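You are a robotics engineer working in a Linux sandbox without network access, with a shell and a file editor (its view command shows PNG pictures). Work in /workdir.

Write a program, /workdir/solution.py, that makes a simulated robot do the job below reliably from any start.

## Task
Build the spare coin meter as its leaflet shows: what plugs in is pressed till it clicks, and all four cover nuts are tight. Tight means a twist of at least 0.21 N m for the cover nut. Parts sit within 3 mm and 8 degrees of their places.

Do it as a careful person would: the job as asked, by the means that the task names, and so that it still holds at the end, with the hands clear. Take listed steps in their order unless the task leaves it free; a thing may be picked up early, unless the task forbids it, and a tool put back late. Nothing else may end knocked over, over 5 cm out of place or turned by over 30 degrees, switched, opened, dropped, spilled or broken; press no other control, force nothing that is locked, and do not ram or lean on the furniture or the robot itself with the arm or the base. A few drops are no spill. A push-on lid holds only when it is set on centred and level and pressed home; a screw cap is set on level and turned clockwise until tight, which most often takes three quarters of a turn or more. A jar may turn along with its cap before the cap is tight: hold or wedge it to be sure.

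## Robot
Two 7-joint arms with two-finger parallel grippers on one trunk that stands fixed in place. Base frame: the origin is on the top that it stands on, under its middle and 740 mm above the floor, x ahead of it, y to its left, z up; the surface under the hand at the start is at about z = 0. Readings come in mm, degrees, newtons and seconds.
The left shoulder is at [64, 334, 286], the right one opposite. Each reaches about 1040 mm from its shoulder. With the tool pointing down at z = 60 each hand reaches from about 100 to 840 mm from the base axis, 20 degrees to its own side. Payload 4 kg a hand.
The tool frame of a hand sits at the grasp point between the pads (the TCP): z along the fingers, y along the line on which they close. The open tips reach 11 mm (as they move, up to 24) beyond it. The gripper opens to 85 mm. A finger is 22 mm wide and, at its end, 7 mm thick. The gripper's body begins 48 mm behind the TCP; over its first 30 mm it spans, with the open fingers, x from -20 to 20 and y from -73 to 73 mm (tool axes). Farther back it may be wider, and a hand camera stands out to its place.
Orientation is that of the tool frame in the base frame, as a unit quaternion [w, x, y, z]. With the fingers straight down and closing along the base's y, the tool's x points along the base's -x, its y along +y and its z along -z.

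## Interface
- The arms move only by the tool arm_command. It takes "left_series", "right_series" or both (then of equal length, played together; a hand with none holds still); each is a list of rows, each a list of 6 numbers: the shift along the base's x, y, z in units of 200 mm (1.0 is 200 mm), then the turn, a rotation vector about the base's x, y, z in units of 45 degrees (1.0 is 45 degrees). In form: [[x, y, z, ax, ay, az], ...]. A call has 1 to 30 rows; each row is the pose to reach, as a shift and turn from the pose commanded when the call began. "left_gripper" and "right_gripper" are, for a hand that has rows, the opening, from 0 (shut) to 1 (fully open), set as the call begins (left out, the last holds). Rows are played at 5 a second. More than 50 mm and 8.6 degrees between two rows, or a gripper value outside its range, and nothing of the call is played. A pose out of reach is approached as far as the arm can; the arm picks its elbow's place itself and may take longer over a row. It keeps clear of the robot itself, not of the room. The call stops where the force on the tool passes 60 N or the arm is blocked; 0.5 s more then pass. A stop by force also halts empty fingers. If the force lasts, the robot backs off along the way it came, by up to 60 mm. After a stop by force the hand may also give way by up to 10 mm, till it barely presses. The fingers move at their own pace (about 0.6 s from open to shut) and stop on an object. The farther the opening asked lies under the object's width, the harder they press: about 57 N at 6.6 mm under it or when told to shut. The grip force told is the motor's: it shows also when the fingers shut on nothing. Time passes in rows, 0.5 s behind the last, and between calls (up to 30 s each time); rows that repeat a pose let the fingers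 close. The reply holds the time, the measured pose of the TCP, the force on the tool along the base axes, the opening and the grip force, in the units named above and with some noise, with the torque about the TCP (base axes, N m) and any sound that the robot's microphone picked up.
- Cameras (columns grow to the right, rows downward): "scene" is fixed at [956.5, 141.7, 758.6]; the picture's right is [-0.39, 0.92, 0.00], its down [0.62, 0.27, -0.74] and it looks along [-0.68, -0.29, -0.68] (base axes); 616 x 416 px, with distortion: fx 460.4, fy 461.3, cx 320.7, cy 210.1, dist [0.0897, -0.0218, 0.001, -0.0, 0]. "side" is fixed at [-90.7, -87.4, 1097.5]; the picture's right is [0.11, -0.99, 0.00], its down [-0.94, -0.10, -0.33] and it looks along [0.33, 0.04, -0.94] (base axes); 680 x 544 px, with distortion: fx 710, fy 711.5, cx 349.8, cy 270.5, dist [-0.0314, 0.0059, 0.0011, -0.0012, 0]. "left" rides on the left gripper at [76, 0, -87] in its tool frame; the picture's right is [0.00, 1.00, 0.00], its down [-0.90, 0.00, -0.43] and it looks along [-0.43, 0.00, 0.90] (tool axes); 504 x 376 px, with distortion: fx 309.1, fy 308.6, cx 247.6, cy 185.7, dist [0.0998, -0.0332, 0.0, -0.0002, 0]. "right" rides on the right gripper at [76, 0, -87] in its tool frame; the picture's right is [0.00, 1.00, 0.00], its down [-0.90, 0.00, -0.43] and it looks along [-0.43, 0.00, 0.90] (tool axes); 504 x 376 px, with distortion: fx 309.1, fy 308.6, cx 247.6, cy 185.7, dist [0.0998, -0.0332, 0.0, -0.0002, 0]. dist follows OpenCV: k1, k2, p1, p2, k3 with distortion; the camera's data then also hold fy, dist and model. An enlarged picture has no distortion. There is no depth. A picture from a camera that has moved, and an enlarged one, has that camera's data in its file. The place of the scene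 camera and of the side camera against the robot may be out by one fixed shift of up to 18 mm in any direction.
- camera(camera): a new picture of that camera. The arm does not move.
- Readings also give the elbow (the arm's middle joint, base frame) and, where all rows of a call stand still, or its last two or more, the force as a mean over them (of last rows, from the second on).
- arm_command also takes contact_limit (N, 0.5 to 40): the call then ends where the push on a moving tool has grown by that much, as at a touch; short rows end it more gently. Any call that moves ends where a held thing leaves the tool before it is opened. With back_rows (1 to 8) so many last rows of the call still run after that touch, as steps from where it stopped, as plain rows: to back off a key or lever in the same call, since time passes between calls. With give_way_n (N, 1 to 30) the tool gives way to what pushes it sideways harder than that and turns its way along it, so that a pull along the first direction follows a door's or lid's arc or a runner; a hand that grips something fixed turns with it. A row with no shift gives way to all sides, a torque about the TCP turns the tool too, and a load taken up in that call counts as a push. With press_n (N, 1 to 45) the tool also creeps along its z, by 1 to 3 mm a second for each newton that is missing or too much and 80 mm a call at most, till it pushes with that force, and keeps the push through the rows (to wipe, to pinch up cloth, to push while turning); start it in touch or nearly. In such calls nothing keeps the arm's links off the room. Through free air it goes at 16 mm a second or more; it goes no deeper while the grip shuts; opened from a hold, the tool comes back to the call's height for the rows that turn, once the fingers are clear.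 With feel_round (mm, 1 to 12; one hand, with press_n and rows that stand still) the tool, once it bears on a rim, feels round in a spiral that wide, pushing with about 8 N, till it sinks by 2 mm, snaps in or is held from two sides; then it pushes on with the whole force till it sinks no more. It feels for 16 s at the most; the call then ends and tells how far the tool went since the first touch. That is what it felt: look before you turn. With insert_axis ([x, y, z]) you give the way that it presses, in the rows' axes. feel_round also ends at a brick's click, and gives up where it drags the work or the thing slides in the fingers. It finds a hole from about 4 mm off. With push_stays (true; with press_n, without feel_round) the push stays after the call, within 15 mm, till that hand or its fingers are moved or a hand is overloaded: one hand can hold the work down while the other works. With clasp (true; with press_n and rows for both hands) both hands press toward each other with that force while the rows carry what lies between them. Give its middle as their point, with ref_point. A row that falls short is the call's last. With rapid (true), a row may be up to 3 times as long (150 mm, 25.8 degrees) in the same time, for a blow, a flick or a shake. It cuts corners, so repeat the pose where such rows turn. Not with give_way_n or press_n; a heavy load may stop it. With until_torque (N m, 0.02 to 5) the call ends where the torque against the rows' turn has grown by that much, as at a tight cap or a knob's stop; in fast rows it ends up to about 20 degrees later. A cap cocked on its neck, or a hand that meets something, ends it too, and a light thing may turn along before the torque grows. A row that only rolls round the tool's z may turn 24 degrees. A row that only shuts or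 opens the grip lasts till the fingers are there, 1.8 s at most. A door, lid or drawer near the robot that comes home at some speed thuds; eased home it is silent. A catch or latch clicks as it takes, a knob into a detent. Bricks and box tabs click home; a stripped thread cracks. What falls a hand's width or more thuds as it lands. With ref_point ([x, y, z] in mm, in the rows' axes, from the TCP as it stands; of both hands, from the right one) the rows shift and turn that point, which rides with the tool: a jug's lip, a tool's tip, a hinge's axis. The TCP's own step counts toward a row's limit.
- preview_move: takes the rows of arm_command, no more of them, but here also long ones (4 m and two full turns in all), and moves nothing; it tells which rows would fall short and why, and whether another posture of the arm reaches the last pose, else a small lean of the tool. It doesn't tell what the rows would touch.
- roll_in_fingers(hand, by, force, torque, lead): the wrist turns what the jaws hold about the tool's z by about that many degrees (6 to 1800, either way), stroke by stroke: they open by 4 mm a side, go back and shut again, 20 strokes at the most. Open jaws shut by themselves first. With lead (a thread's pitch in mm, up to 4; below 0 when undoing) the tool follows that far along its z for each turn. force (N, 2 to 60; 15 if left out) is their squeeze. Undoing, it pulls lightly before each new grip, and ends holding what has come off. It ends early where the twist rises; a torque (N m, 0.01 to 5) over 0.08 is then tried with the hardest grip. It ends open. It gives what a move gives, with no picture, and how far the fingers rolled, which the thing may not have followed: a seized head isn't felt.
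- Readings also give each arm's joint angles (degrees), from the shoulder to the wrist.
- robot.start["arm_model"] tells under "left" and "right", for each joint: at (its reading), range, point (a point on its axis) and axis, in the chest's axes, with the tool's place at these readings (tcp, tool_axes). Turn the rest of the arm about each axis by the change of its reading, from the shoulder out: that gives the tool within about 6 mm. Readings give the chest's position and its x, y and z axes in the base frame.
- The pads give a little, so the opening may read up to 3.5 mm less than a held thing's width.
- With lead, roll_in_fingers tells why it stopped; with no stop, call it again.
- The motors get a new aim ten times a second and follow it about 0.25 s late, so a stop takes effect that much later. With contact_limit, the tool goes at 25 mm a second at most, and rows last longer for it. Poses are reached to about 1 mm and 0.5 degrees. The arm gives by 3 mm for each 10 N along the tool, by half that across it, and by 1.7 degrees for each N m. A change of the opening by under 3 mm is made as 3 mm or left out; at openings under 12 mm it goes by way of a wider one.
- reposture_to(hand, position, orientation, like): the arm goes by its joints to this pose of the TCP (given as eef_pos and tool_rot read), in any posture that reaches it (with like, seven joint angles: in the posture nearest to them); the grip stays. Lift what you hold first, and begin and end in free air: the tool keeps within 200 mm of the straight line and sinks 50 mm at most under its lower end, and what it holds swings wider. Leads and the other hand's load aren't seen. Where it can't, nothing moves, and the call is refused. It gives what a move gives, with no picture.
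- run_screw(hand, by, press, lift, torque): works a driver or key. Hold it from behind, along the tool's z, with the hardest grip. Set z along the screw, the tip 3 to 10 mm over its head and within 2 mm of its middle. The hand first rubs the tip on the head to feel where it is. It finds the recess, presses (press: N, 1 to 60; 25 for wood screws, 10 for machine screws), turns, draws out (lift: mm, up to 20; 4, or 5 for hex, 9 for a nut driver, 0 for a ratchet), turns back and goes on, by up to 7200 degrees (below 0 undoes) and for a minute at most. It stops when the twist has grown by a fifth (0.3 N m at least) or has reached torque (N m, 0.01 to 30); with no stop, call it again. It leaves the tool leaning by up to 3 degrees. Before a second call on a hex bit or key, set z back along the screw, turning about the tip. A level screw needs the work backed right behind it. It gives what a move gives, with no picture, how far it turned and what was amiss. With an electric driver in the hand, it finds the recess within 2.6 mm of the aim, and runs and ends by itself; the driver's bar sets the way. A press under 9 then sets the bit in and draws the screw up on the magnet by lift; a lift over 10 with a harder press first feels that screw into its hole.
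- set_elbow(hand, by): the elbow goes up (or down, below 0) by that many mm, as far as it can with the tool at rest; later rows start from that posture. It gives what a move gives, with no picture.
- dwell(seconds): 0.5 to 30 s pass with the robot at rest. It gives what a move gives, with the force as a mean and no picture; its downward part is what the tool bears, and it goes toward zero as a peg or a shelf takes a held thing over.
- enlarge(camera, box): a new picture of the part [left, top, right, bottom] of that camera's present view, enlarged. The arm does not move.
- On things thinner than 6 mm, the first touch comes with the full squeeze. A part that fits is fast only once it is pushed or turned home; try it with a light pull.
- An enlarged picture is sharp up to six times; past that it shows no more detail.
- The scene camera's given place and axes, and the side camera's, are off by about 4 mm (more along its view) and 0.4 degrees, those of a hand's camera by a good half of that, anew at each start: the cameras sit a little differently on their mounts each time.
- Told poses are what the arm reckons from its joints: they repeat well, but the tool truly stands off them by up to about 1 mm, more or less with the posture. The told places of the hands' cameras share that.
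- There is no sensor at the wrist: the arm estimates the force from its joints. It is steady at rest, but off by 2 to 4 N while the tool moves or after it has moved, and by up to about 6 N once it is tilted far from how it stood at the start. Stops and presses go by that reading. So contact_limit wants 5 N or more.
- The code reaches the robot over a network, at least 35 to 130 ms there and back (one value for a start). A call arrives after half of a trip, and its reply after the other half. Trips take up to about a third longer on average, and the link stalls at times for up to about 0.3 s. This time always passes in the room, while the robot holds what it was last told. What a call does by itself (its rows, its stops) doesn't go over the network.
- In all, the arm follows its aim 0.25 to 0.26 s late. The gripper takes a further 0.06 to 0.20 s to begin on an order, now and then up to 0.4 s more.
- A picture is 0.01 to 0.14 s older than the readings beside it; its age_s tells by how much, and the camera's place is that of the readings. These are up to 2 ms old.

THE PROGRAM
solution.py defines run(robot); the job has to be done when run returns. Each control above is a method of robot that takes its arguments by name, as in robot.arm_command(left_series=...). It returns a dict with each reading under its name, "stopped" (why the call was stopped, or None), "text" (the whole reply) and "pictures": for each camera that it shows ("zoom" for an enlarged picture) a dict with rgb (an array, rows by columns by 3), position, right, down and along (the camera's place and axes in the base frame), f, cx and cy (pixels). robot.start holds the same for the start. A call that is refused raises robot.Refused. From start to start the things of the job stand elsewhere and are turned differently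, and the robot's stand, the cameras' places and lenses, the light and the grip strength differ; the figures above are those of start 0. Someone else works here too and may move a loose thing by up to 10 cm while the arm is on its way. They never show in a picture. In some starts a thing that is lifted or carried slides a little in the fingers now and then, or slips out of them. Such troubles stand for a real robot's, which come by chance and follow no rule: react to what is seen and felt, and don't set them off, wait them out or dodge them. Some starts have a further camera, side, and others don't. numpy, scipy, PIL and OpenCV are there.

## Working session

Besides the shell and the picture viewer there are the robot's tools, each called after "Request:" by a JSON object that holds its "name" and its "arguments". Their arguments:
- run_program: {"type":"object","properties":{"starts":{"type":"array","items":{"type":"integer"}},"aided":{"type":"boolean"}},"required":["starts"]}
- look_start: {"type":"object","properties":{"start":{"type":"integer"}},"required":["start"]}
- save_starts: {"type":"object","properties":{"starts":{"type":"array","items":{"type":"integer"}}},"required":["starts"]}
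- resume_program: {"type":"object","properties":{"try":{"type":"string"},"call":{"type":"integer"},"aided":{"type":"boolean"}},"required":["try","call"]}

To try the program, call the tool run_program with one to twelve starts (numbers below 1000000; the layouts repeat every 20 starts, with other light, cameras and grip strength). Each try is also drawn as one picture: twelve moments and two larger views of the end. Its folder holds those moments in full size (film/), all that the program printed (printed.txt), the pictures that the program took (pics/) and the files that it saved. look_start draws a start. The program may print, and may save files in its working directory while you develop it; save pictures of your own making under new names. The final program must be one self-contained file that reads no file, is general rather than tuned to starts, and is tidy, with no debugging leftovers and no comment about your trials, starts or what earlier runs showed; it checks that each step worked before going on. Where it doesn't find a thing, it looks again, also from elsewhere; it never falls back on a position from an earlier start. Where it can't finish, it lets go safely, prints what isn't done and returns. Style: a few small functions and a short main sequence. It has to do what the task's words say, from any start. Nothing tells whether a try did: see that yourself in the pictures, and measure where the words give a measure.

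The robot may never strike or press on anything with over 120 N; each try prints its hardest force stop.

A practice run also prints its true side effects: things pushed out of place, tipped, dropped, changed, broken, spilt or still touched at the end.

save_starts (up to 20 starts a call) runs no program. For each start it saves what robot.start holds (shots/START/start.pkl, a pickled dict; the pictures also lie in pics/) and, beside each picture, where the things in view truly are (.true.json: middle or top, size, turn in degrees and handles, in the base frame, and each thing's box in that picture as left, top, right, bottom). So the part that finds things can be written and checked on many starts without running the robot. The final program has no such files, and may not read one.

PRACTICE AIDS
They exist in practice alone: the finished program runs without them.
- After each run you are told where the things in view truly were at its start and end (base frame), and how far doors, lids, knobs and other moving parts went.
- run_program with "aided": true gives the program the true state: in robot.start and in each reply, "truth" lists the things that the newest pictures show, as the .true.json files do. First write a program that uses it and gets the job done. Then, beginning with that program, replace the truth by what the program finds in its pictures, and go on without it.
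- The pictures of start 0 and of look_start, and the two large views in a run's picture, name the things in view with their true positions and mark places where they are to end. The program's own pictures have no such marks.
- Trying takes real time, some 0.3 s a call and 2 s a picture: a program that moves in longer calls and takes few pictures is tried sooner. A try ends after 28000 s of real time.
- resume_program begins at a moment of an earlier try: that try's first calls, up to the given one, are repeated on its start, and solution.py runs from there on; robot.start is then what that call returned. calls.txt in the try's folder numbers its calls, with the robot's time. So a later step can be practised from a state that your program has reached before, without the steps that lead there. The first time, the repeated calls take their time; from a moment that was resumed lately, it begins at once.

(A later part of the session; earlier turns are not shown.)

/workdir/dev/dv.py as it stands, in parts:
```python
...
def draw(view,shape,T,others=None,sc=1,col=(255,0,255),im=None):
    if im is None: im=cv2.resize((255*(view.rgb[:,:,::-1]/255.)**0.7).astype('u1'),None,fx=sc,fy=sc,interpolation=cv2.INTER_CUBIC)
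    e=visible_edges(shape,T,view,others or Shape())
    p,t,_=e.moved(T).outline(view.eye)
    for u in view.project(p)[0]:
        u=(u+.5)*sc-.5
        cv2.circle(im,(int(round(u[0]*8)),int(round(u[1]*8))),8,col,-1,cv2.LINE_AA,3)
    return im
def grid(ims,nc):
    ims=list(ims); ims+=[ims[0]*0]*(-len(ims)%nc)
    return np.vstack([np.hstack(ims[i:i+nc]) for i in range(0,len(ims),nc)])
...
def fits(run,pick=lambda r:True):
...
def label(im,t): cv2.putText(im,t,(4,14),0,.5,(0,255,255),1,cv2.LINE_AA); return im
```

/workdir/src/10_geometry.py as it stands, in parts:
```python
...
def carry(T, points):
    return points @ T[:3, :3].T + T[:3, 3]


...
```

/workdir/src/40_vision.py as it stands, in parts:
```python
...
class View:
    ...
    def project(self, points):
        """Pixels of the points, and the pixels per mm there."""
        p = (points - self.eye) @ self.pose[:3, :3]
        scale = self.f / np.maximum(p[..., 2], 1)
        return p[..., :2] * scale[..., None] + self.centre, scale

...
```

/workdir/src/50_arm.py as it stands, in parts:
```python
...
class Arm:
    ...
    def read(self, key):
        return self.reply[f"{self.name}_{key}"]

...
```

View /workdir/dev/m.png

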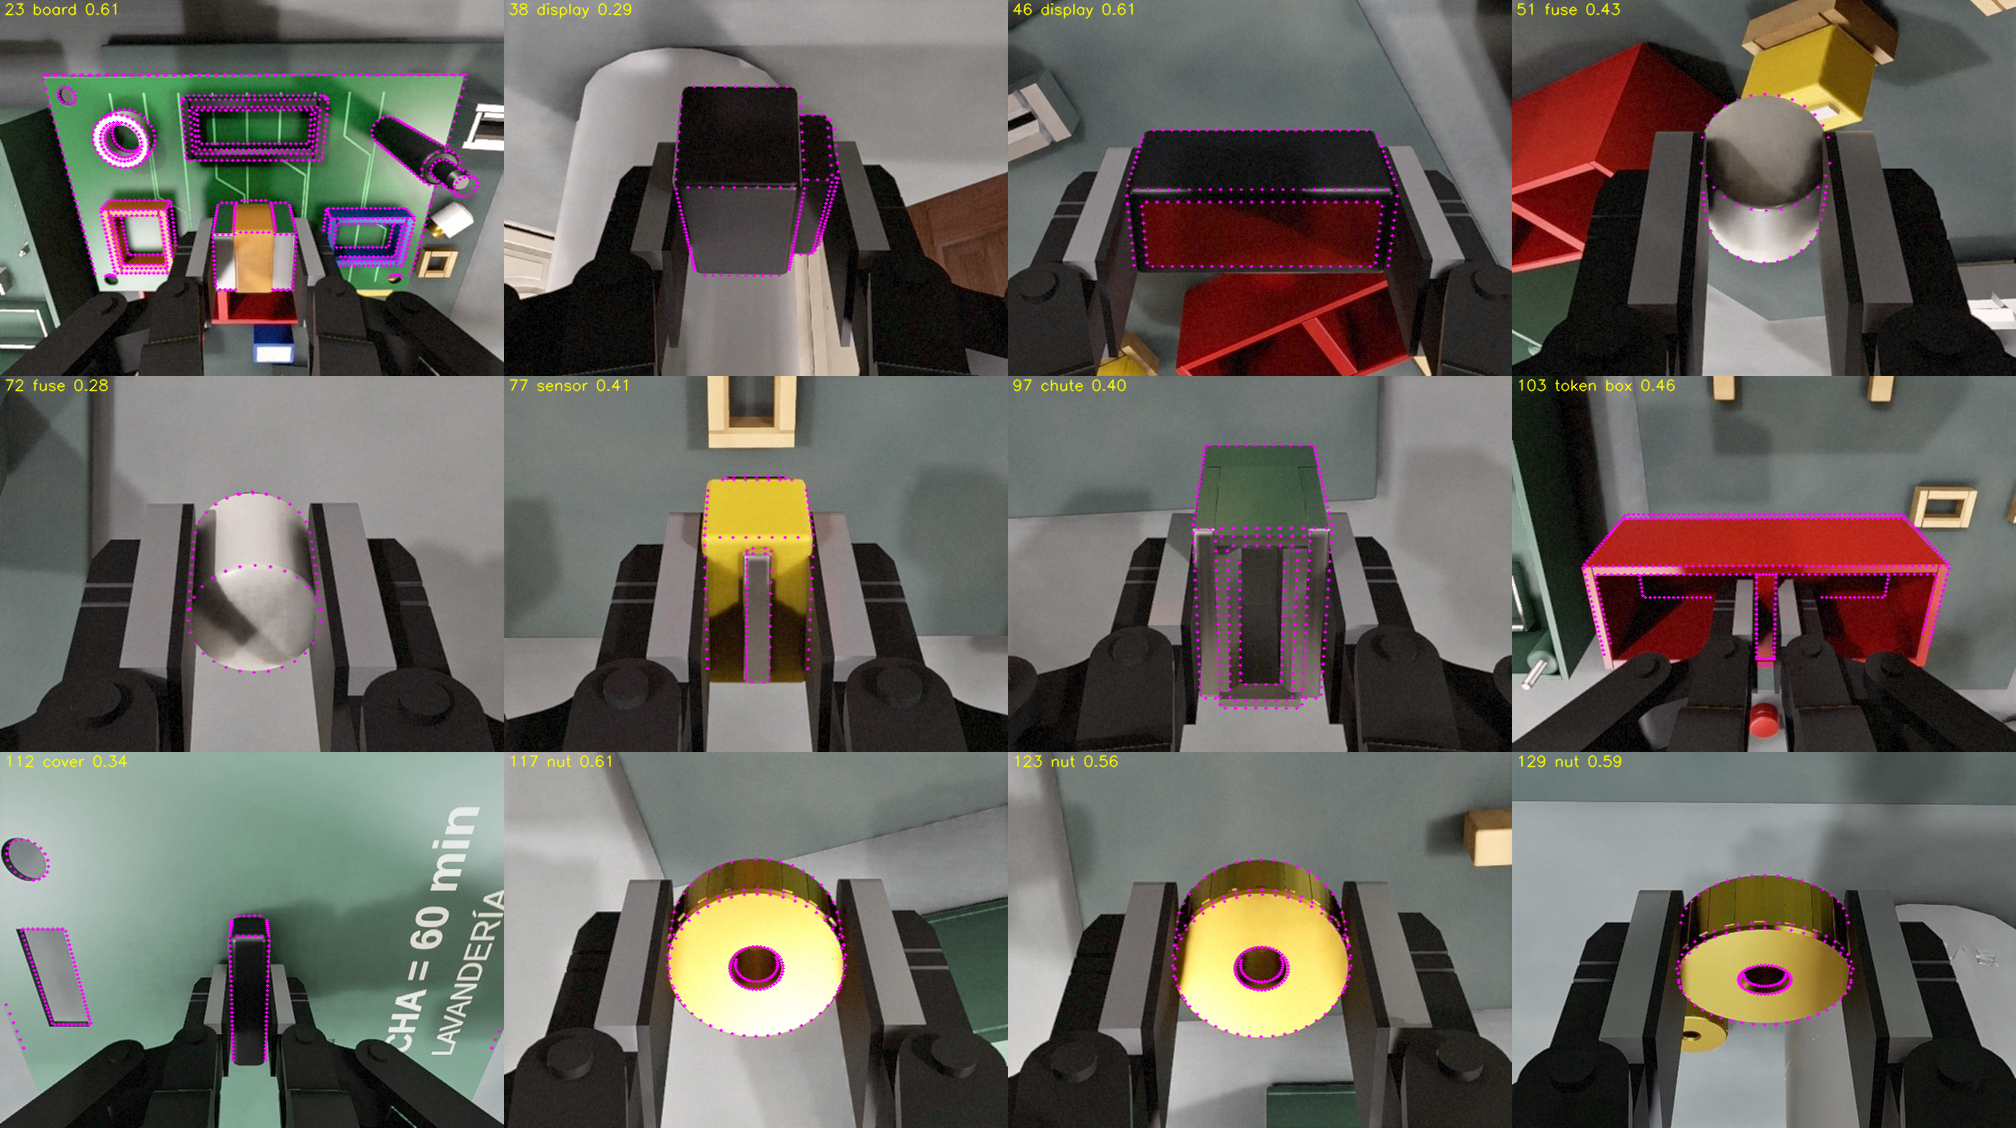

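```bash
cd /workdir && grep -n "fuse" runs/024_start3/printed.txt | head -3 | cut -c1-170; cat > dev/q2.py <<'E'
exec(open('/workdir/dev/dv.py').read())
R=fits('024_start1',lambda r:r['k'] in(19,65,70))+fits('024_start3',lambda r:r['tag']=='identify fuse')[:1]
ims=[]
for r in R:
    for v in r['views']:
        c=v.project(carry(r['pose'],r['shape'].middle))[0]; im=draw(v,r['shape'],r['pose'],r['others'],sc=3)
        ims.append(label(cv2.getRectSubPix(im,(480,400),tuple(c*3)),f"{r['k']} {r['share']:.2f}"))
cv2.imwrite('/workdir/dev/m.png',grid(ims,3))
E
python3 dev/q2.py
```

```text
18:[   294 c231 r316] identify fuse [218.7 516.5   1.2] tilt 93 err [-146.3  736.5  -21.8] tilt 93/0 yaw 138.4/-90.0 #18 share 0.42 n 101 v3
84:[   588 c443 r697] ===== fuse 4
85:fuse: there is no way to take hold of the fuse
```

View /workdir/dev/m.png

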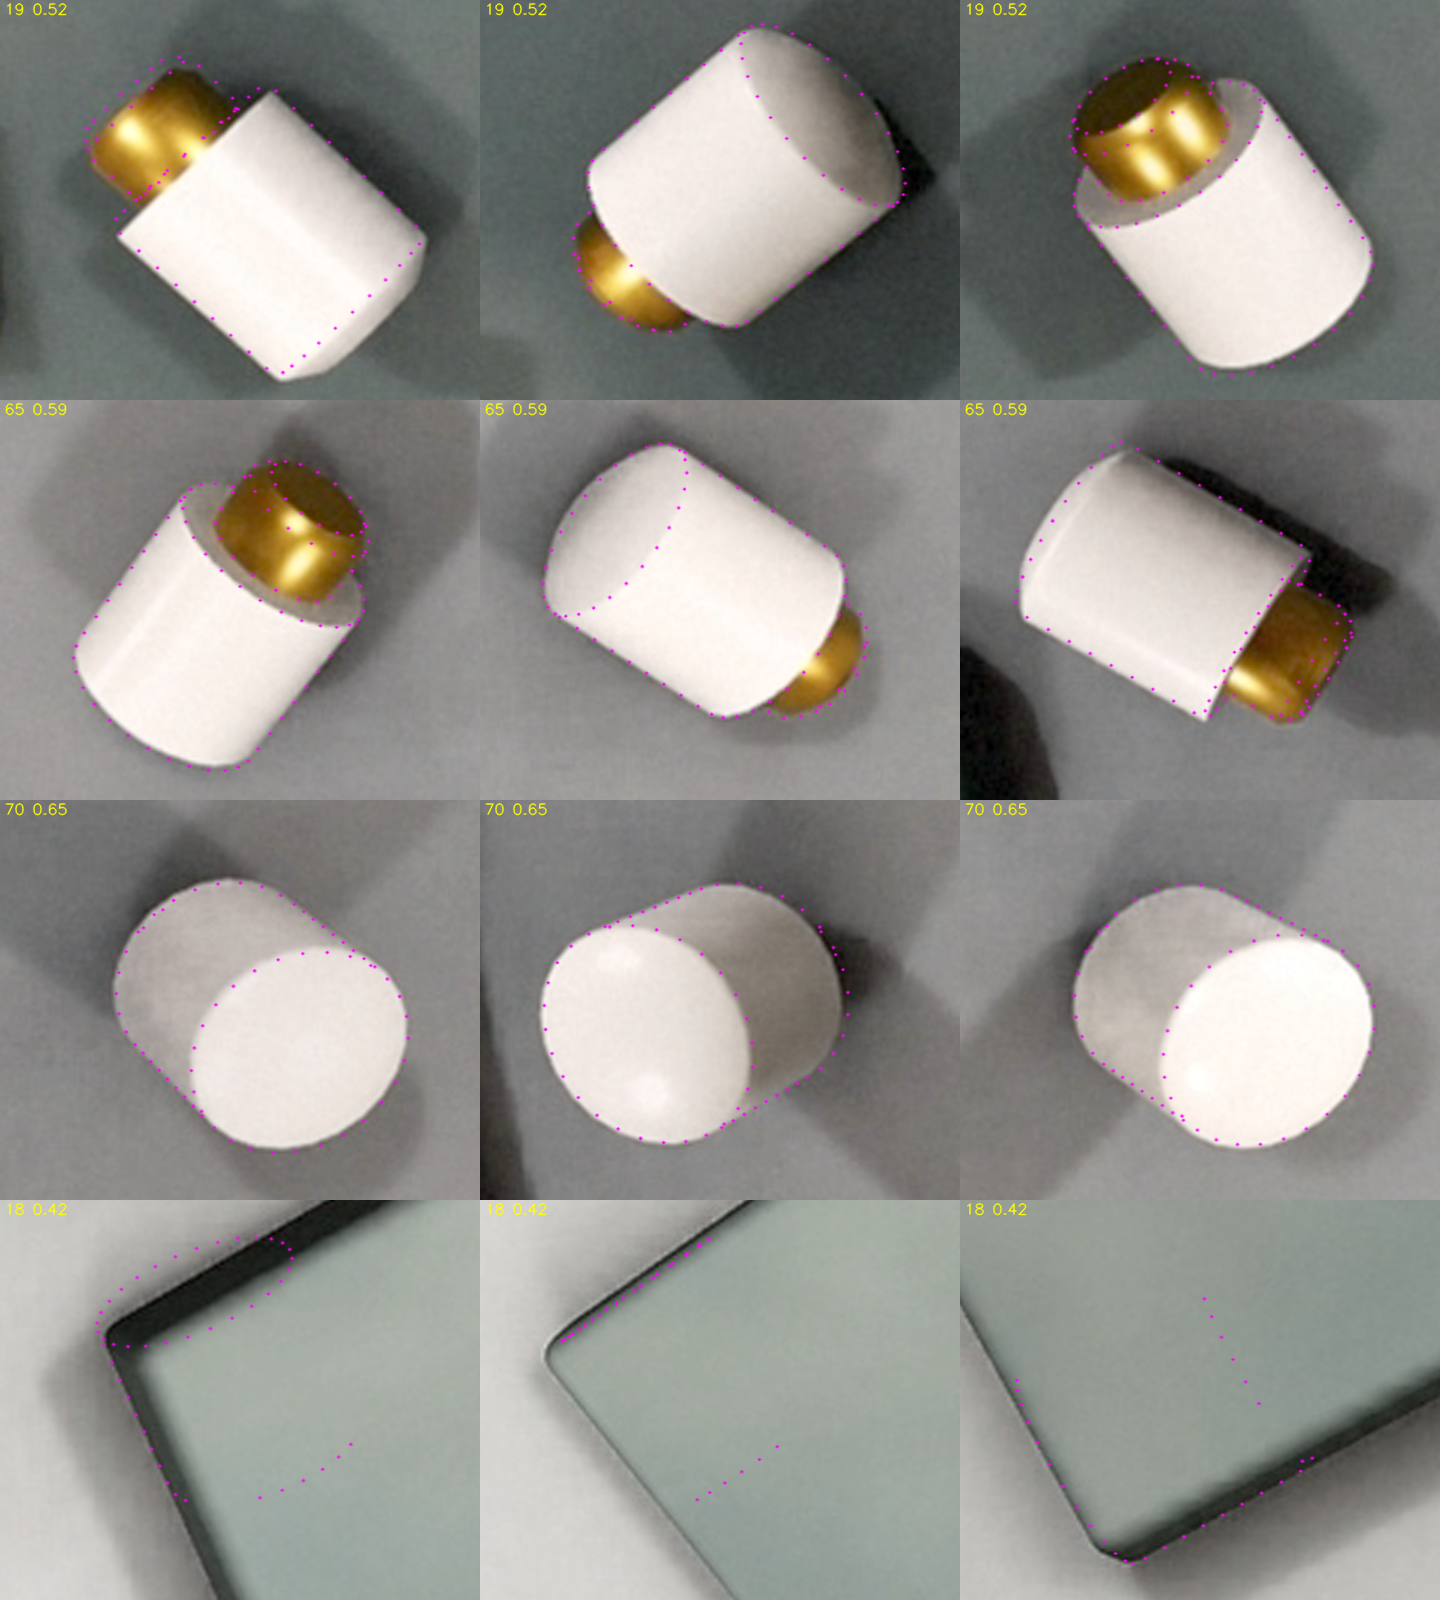

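```bash
cd /workdir && wc -l src/* && cat mk.sh
```

```text
   93 src/10_geometry.py
  202 src/20_shapes.py
   90 src/30_parts.py
  264 src/40_vision.py
  287 src/50_arm.py
  145 src/60_world.py
  107 src/70_plan.py
  211 src/80_work.py
 1399 total
#!/bin/bash
cd /workdir
cat src/*.py "$@" > solution.py
```

```bash
cd /workdir && cat src/10*.py src/20*.py src/30*.py
```

```text
import collections
import contextlib
import copy
import functools
import itertools

import cv2
import numpy as np
from scipy.ndimage import maximum_filter1d
from scipy.spatial.transform import Rotation

X, Y, Z = np.eye(3)


class Trouble(Exception):
    """A step did not work out."""


class Lost(Trouble):
    """A thing is not where it was last seen."""


class OutOfReach(Trouble):
    """An arm cannot take a pose."""


# ---------------------------------------------------------------- geometry (mm, degrees, 4 x 4 poses)

def unit(v):
    return v / (np.linalg.norm(v, axis=-1, keepdims=True) + 1e-12)


def shift(x=0.0, y=0.0, z=0.0):
    T = np.eye(4)
    T[:3, 3] = x, y, z
    return T


def turn(axis, degrees=1.0):
    T = np.eye(4)
    T[:3, :3] = Rotation.from_rotvec(np.multiply(axis, degrees), degrees=True).as_matrix()
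    return T


def rotation_vector(T):
    return Rotation.from_matrix(T[:3, :3]).as_rotvec(degrees=True)


def dot(a, b):
    return np.sum(a * b, -1)


def length(v):
    return np.linalg.norm(v, axis=-1)


def angle(a, b):
    return np.degrees(np.arccos(np.clip(dot(unit(a), unit(b)), -1, 1)))


def angle_about(axis, a, b):
    return np.degrees(np.arctan2(dot(np.cross(a, b), axis), dot(a, b)))


def swing(a, b):
    """The least turn that takes direction a to direction b."""
    return turn(unit(np.cross(a, b)), angle(a, b))


def heading(v):
    return np.degrees(np.arctan2(v[..., 1], v[..., 0]))


def wrap(degrees):
    return (degrees + 180) % 360 - 180


def inverse(T):
    return np.linalg.inv(T)


def carry(T, points):
    return points @ T[:3, :3].T + T[:3, 3]


def at(T, point):
    """The orientation of T at another place."""
    return shift(*(point - T[:3, 3])) @ T


def mismatch(A, B):
    """Distance and angle between two poses."""
    return np.linalg.norm(A[:3, 3] - B[:3, 3]), np.linalg.norm(rotation_vector(inverse(A) @ B))


# ---------------------------------------------------------------- shapes

class Shape:
    """A rigid thing: solids (boxes, cylinders, tubes) that hide and block, and points along its edges."""

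    def __init__(self, frames=(), sizes=(), edges=(), kinds=()):
        self.frames = np.reshape(frames, (-1, 4, 4))   # pose of each solid
        self.sizes = np.reshape(sizes, (-1, 6))        # half sizes, half sizes of the bore, is it round
        self.edges = np.reshape(edges, (-1, 4, 3))     # point, tangent, normals of the two faces
        self.kinds = np.reshape(kinds, (-1, 2))        # fillet radius, does it show only as an outline

    def __add__(self, other):
        return Shape(*(np.concatenate([getattr(self, key), getattr(other, key)]) for key in ("frames", "sizes", "edges", "kinds")))

    def middle(self):
        return (self.edges[:, 0].min(0) + self.edges[:, 0].max(0)) / 2

    def span(self):
        return length(np.ptp(self.edges[:, 0], axis=0))

    def standing(self, R, foot):
        """Its pose with that orientation, its middle over the foot and its lowest edge level with it."""
        x, y, _ = foot - R[:3, :3] @ self.middle
        return shift(x, y, foot[2] - (self.edges[:, 0] @ R[2, :3]).min()) @ R

    def moved(self, T):
        edges = self.edges @ T[:3, :3].T
        edges[:, 0] += T[:3, 3]
        return Shape(T @ self.frames, self.sizes, edges, self.kinds)

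    def detail(self, point, radius):
        """The shape with only its edges within the radius of a vertical through this point."""
        keep = length((self.edges[:, 0] - point)[:, :2]) < radius
        return Shape(self.frames, self.sizes, self.edges[keep], self.kinds[keep])

    def near(self, points, margin):
        """Only the solids within the margin of the box round these points."""
        reach = np.einsum("mij,mj->mi", np.abs(self.frames[:, :3, :3]), self.sizes[:, :3]) + margin
        middle = self.frames[:, :3, 3]
        keep = ((middle + reach > points.min(0)) & (middle - reach < points.max(0))).all(1)
        return Shape(self.frames[keep], self.sizes[keep])

    def local(self, points):
        return (points - self.frames[:, None, :3, 3]) @ self.frames[:, :3, :3]

    def corners(self, bore=False):
        """For each solid, the corners of it or of its bore."""
        ring = np.array([turn(Z, a)[:2, 0] for a in range(5, 360, 20)])
        p = np.where(self.sizes[:, None, 5:] > 0, ring, np.sign(ring)) * self.sizes[:, None, 3 * bore:3 * bore + 2]
        p = np.hstack([np.dstack([p, 0 * p[..., 0] + end * self.sizes[:, 2:3]]) for end in (-1, 1)])
        return p @ self.frames[:, :3, :3].transpose(0, 2, 1) + self.frames[:, None, :3, 3]

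    def skin(self, step, faces=1):
        """Points all over the solids, or only where so many of their faces meet."""
        found = []
        for frame, size in zip(self.frames, self.sizes):
            axes = [np.linspace(-1, 1, int(2 * half / step) + 2) for half in size[:3]]
            p = np.stack(np.meshgrid(*axes), -1).reshape(-1, 3)
            p = p[(np.abs(p) == 1).sum(1) >= faces]
            if size[5]:
                p[:, :2] = unit(p[:, :2]) * np.abs(p[:, :2]).max(1, keepdims=True)
            found.append(carry(frame, p * size[:3]))
        return np.concatenate(found)

    def distance(self, points):
        """How far each point is from the nearest solid, up to 30 mm; below 0 inside one."""
        solids = self.near(points, 30)
        p, size = np.abs(solids.local(points)), solids.sizes[:, None]
        across = np.where(size[..., 5:] > 0, np.hypot(p[..., :1], p[..., 1:2]), p[..., :2])
        bore = np.where(size[..., 3] > 0, (size[..., 3:5] - across).min(-1), -np.inf)
        gap = np.maximum(np.maximum((across - size[..., :2]).max(-1), p[..., 2] - size[..., 2]), bore)
        return gap.min(0, initial=30)

    def hides(self, points, eye):
        """Which points a solid hides from the eye."""
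        solids = self.near(np.vstack([points, eye]), 0)
        p, size = solids.local(points), solids.sizes[:, None]
        ray = unit(solids.local(eye[None]) - p) + 1e-9

        def span(half):
            ends = np.stack([(-half - p) / ray, (half - p) / ray])
            low, high = ends.min(0), ends.max(0)
            a, b = (ray[..., :2] ** 2).sum(-1), (p * ray)[..., :2].sum(-1)
            root = np.sqrt(np.maximum(b * b - a * ((p[..., :2] ** 2).sum(-1) - half[..., 0] ** 2), 0))
            is_round = size[..., 5] > 0
            return (np.maximum(low[..., 2], np.where(is_round, (-b - root) / a, low[..., :2].max(-1))),
                    np.minimum(high[..., 2], np.where(is_round, (root - b) / a, high[..., :2].min(-1))))

        enter, leave = span(size[..., :3] - 0.25)
        bore_in, bore_out = span(np.concatenate([size[..., 3:5] + 0.25, size[..., 2:3]], -1))
        enter = np.maximum(enter, 0)
        through_bore = (size[..., 3] > 0) & (bore_in <= enter) & (bore_out >= leave)
        return ((leave > enter) & ~through_bore).any(0)

    def outline(self, eye):
        """Points and tangents of the edges that face the eye, and which edges these are."""
        point, tangent, n1, n2 = self.edges.transpose(1, 0, 2)
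        fillet, smooth = self.kinds.T
        sight = unit(eye - point)
        front1, front2 = (n1 * sight).sum(1) > 0, (n2 * sight).sum(1) > 0
        side = unit(np.cross(tangent, sight))
        side *= np.sign((side * (n1 + n2)).sum(1, keepdims=True))
        bulge = np.where((front1 != front2)[:, None], side, unit(n1 + n2)) - (n1 + n2)
        keep = (front1 != front2) | (front1 & (smooth == 0))
        return (point + fillet[:, None] * bulge)[keep], tangent[keep], keep


def loft(*levels, x=0.0, y=0.0, fillet=0.0, step=2.0):
    """A shape from its cross sections, (x size, y size, z) or (diameter, z): up the outside, then down a bore."""
    is_round = len(levels[0]) == 2
    rings = np.array([(level[0] / 2, level[-2] / 2, level[-1]) for level in levels])
    profile = np.vstack([rings[0] * Z, rings, rings[-1] * Z])
    count = 4 * int(np.clip(rings[:, 0].max() * 1.6 / step, 4, 12)) if is_round else 4
    outs = [turn(Z, 360 * k / count)[:3, 0] for k in range(count)]
    edges, kinds, frames, sizes = [], [], [], []

    def normal(i, k):
        rise, out = profile[i + 1] - profile[i], outs[k % count]
        return unit(out * rise[2] - Z * (rise[:2] @ out[:2] ** 2))

    def corner(i, k):
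        out = outs[k % count] + outs[(k + 1) % count]
        return ((unit(out) if is_round else out) + Z) * profile[i]

    def add(a, b, n1, n2, smooth=False):
        n = max(1, round((np.linalg.norm(b - a) - 2 * fillet) / step))
        if smooth or abs(n1 @ n2) < 0.99 or len(levels) == 1:
            a, b = a + unit(b - a) * fillet, b - unit(b - a) * fillet
            edges.extend((a + (b - a) * (j + 0.5) / n, unit(b - a), n1, n2) for j in range(n))
            kinds.extend([(0, 1) if smooth else (fillet, 0)] * n)

    for k, i in itertools.product(range(count), range(1, len(profile) - 1)):
        add(corner(i, k - 1), corner(i, k), normal(i - 1, k), normal(i, k))
        if profile[i + 1, 2] > profile[i, 2]:
            add(corner(i, k), corner(i + 1, k), normal(i, k), normal(i, k + 1), is_round)
    bore = rings[-1, :2] * (rings[-1, 2] < rings[:, 2].max())
    for low, high in zip(rings, rings[1:]):
        if high[2] > low[2]:
            frames.append(shift(z=(low[2] + high[2]) / 2))
            sizes.append([*(np.minimum(low, high)[:2] - 0.2 * fillet), (high[2] - low[2]) / 2, *bore, is_round])
    return Shape(frames, sizes, edges, kinds).moved(shift(x, y))


def block(x_size, y_size, bottom, top, **more):
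    return loft((x_size, y_size, bottom), (x_size, y_size, top), **more)


def rod(diameter, bottom, top, **more):
    return loft((diameter, bottom), (diameter, top), **more)


def wire(*corners, step=2.0):
    """Sharp edges from corner to corner, and their mirror images in x and y."""
    edges = []
    for signs in itertools.product((1, -1), (1, -1), (1,)):
        for a, b in zip(np.multiply(corners, signs), np.multiply(corners[1:], signs)):
            n = max(1, round(np.linalg.norm(b - a) / step))
            edges.extend((a + (b - a) * (j + 0.5) / n, unit(b - a), Z, -Z) for j in range(n))
    return Shape(edges=edges, kinds=np.zeros((len(edges), 2)))


def union(shapes):
    return sum(shapes, Shape())


def solid(shapes):
    """These shapes without their edges."""
    return union(Shape(shape.frames, shape.sizes) for shape in shapes)


class Relief:
    """How high things stand at each millimetre of the table, with a margin round them."""
    CORNER = np.array([-400, -900])

    def __init__(self, shape, margin, at_least=0):
        heights = np.zeros((1800, 1500), np.float32)
        for frame, outer, bore in sorted(zip(shape.frames, shape.corners(), shape.corners(True)), key=lambda solid: solid[1][:, 2].max()):
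            rings = (outer, bore) if frame[2, 2] > 0.99 and np.ptp(bore[:, 0]) > 10 else (outer,)
            cv2.fillPoly(heights, [cv2.convexHull(self.cells(ring)) for ring in rings], outer[:, 2].max())
        self.heights = np.maximum(cv2.dilate(heights, disc(margin) if margin < 8 else np.ones((2 * margin + 1,) * 2)), at_least)

    def cells(self, points):
        return np.clip(np.rint(points[..., :2] - self.CORNER), 0, (1499, 1799)).astype(np.int32)

    def under(self, points):
        cells = self.cells(points)
        return self.heights[cells[..., 1], cells[..., 0]]

    def gaps(self, points):
        return points[..., 2] - self.under(points)

    def gap(self, points):
        """How far these points could sink before one of them touches."""
        return self.gaps(points).min(-1)


def disc(radius):
    return cv2.getStructuringElement(cv2.MORPH_ELLIPSE, (2 * round(radius) + 1,) * 2)


# ---------------------------------------------------------------- the meter, as its leaflet shows it

def collar(x_size, y_size, wall, bottom, top, chamfer=0, **more):
    a, b = x_size - 2 * wall, y_size - 2 * wall
    mouth = [(a + 2 * chamfer, b + 2 * chamfer, top)] * (chamfer > 0) + [(a, b, top - chamfer)]
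    return loft((x_size, y_size, bottom), (x_size, y_size, top), *mouth, (a, b, bottom), **more)


def module(body, plug, top):
    """A plug-in module: a body on a chamfered plug."""
    (a, b, height), (pa, pb, neck) = body, plug
    return block(a, b, neck, height, fillet=1.4) + loft((pa - 3, pb - 3, 0), (pa, pb, 1.5), (pa, pb, neck)) + top


STUDS = [(x, y) for x in (-87, 87) for y in (-97, 97)]
PINS = [(-68, -43), (68, -43), (-68, 43)]

ROBOT = union([*(rod(96, 0, 300, x=60, y=y) + block(30, 60, 0, 80, x=15, y=y) for y in (-330, 330)), rod(100, 0, 400), block(100, 60, 0, 110, x=50)])

SHAPES = {
    "left mat": block(309, 240, 0, 9, step=5) + solid(block(150, 10, 9, 21, x=36, y=y) for y in (-55, 55)),
    "right mat": (block(309, 258, 0, 9, step=5) + collar(23, 33, 5, 9, 17, x=-3.5, y=-43.5) + collar(25, 25, 5, 9, 17, x=-1, y=-100)
                  + solid(block(80, 8, 9, 17, x=95, y=y) for y in (-4, 86))),
    "leaflet": (loft((300, 420, 0), x=150, step=5) + solid(block(10, 420, -3, 0, x=x, step=100) for x in range(5, 300, 10))
                ).moved(shift(z=3.5) @ turn(Y, -60)),
    "case": union([
        loft((200, 220, 0), (200, 220, 49), (191.8, 211.8, 49), (191.8, 211.8, 5), step=5), solid([block(196, 216, 0, 5)]),
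        *(rod(18, 5, 48.7, x=x, y=y, step=3) + rod(5.5, 48.7, 66.7, x=x, y=y, step=3) for x, y in STUDS),
        *(rod(9.2, 5, 13, x=x, y=y + 52) for x, y in PINS + [(68, 43)]), *(rod(4, 13, 22, x=x, y=y + 52) for x, y in PINS),
        collar(48, 32, 3, 5, 16.8, x=-50, y=-28, step=3), collar(29.3, 19.3, 4.5, 5, 14.7, x=22, y=-28, step=3),
        collar(118.3, 48, 3.1, 5, 14.7, y=-77.9, step=3)]),
    "board": union([
        block(150, 100, 0, 1.6, step=3), *(loft((6.2, 1.6), x=x, y=y) for x, y in PINS),
        collar(26, 32, 3.75, 1.6, 9.7, 1.2, x=-48, y=-16), collar(34, 24, 3.75, 1.6, 9.7, 1.2, x=48, y=-16),
        collar(50, 22, 3.75, 1.6, 9.7, 1.2, y=32), loft((20, 1.6), (20, 9.7), (14.7, 9.7), (12.4, 8.5), (12.4, 1.6), x=-48, y=28),
        block(30, 26, 1.6, 25.4, y=-14, fillet=0.6), block(15, 29, 1.6, 26.2, y=-14, fillet=1.5),
        rod(10.5, 1.6, 40, x=50, y=30), rod(5.5, 40, 51, x=50, y=30)]),
    "cover": union([
        block(200, 220, 0, 3, step=5), *(loft((7, 3), x=x, y=y) for x, y in STUDS), loft((47.2, 17.2, 3), y=84),
        loft((14.3, 3), x=50, y=82), loft((38, 14.2, 3), x=-50, y=-28), block(59, 13, 3, 21.7, y=4, fillet=1.5)]),
    "timer": module((32, 22, 30), (26, 16, 7), loft((26, 16, 30))),
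    "relay": module((24, 30, 30), (18, 24, 7), loft((18, 24, 30))),
    "fuse": rod(18, 7, 25.6) + solid([rod(12, 25.6, 27)]) + loft((9.3, 0), (11.9, 1.3), (11.9, 7)),
    "display": module((52, 22, 30), (42, 14, 7), loft((46, 16, 30))),
    "sensor": module((28, 16, 27), (20, 10, 9), block(24, 3.5, 27, 28.4)),
    "chute": loft((37, 21, 0), (40, 24, 1.5), (40, 24, 35.5)) + loft((40, 16, 35.5), (40, 16, 38), (36, 12, 38), (32, 8, 35.8)),
    "token box": collar(110, 40, 3, 4.3, 40) + block(6, 34, 4.3, 40) + block(110, 40, 0, 4.3),
    "nut": rod(15.7, 0, 4.3) + loft((27.7, 4.3), (27.7, 13.2), (27, 14), (8.2, 14), (6.6, 13)) + loft((7, 0)).moved(turn(X, 180)),
    "mouthpiece": (block(37, 11, 0, 4.8) + loft((48, 22, 4.8), (48, 22, 17), (36, 10, 17), (30, 3.7, 13.8))
                   + wire((18, 5, 17), (18, 11, 17), (15, 11, 13.8), (15, 11, 17), (15, 5, 17))),
    "cap": rod(23.8, 0, 15.4, fillet=1.8) + loft((7, 0)).moved(turn(X, 180)),
}

ROUND = ("fuse", "nut", "cap")
ONE_WAY = ("case", "board", "cover")

# Where a part is held: the middle and the size of a block in it, and the axes along which the fingers may close.
HOLDS = {
    "board": ((0, -14, 14), (30, 26, 24), "x"),
    "cover": ((0, 4, 12.5), (59, 13, 18), "y"),
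    "token box": ((0, 0, 28), (6, 34, 24), "x"),
    "timer": ((0, 0, 18.5), (32, 22, 23), "xyz"),
    "relay": ((0, 0, 18.5), (24, 30, 23), "xyz"),
    "display": ((0, 0, 18.5), (52, 22, 23), "xyz"),
    "fuse": ((0, 0, 17), (18, 18, 20), "xz"),
    "sensor": ((0, 0, 18), (28, 16, 18), "xyz"),
    "chute": ((0, 0, 19), (40, 24, 36), "xyz"),
    "nut": ((0, 0, 9), (27.7, 27.7, 10), "x"),
    "mouthpiece": ((0, 0, 11), (48, 22, 12), "xy"),
    "cap": ((0, 0, 8.5), (23.8, 23.8, 14), "x"),
}

# In the leaflet's order: the part, its seat in the case, how deep it enters there, the push it takes (N), and whether it clicks.
Step = collections.namedtuple("Step", "kind seat entry push clicks")
STEPS = [
    Step("board", (0, 52, 14.5), 8, 20, False),
    Step("timer", (48, 36, 18), 8, 45, True),
    Step("relay", (-48, 36, 18), 8, 45, True),
    Step("display", (0, 84, 18), 8, 45, True),
    Step("fuse", (-48, 80, 18.5), 8, 45, True),
    Step("sensor", (22, -28, 6.8), 9, 45, True),
    Step("chute", (-50, -28, 6), 11, 20, False),
    Step("token box", (0, -78, 6), 9, 20, False),
    Step("cover", (0, 0, 50), 17, 15, False),
    *(Step("nut", (x, y, 54), 13.5, 8, False) for x, y in STUDS),
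    Step("mouthpiece", (-50, -28, 49.5), 5, 45, True),
    Step("cap", (50, 82, 55), 11, 45, True),
]
```

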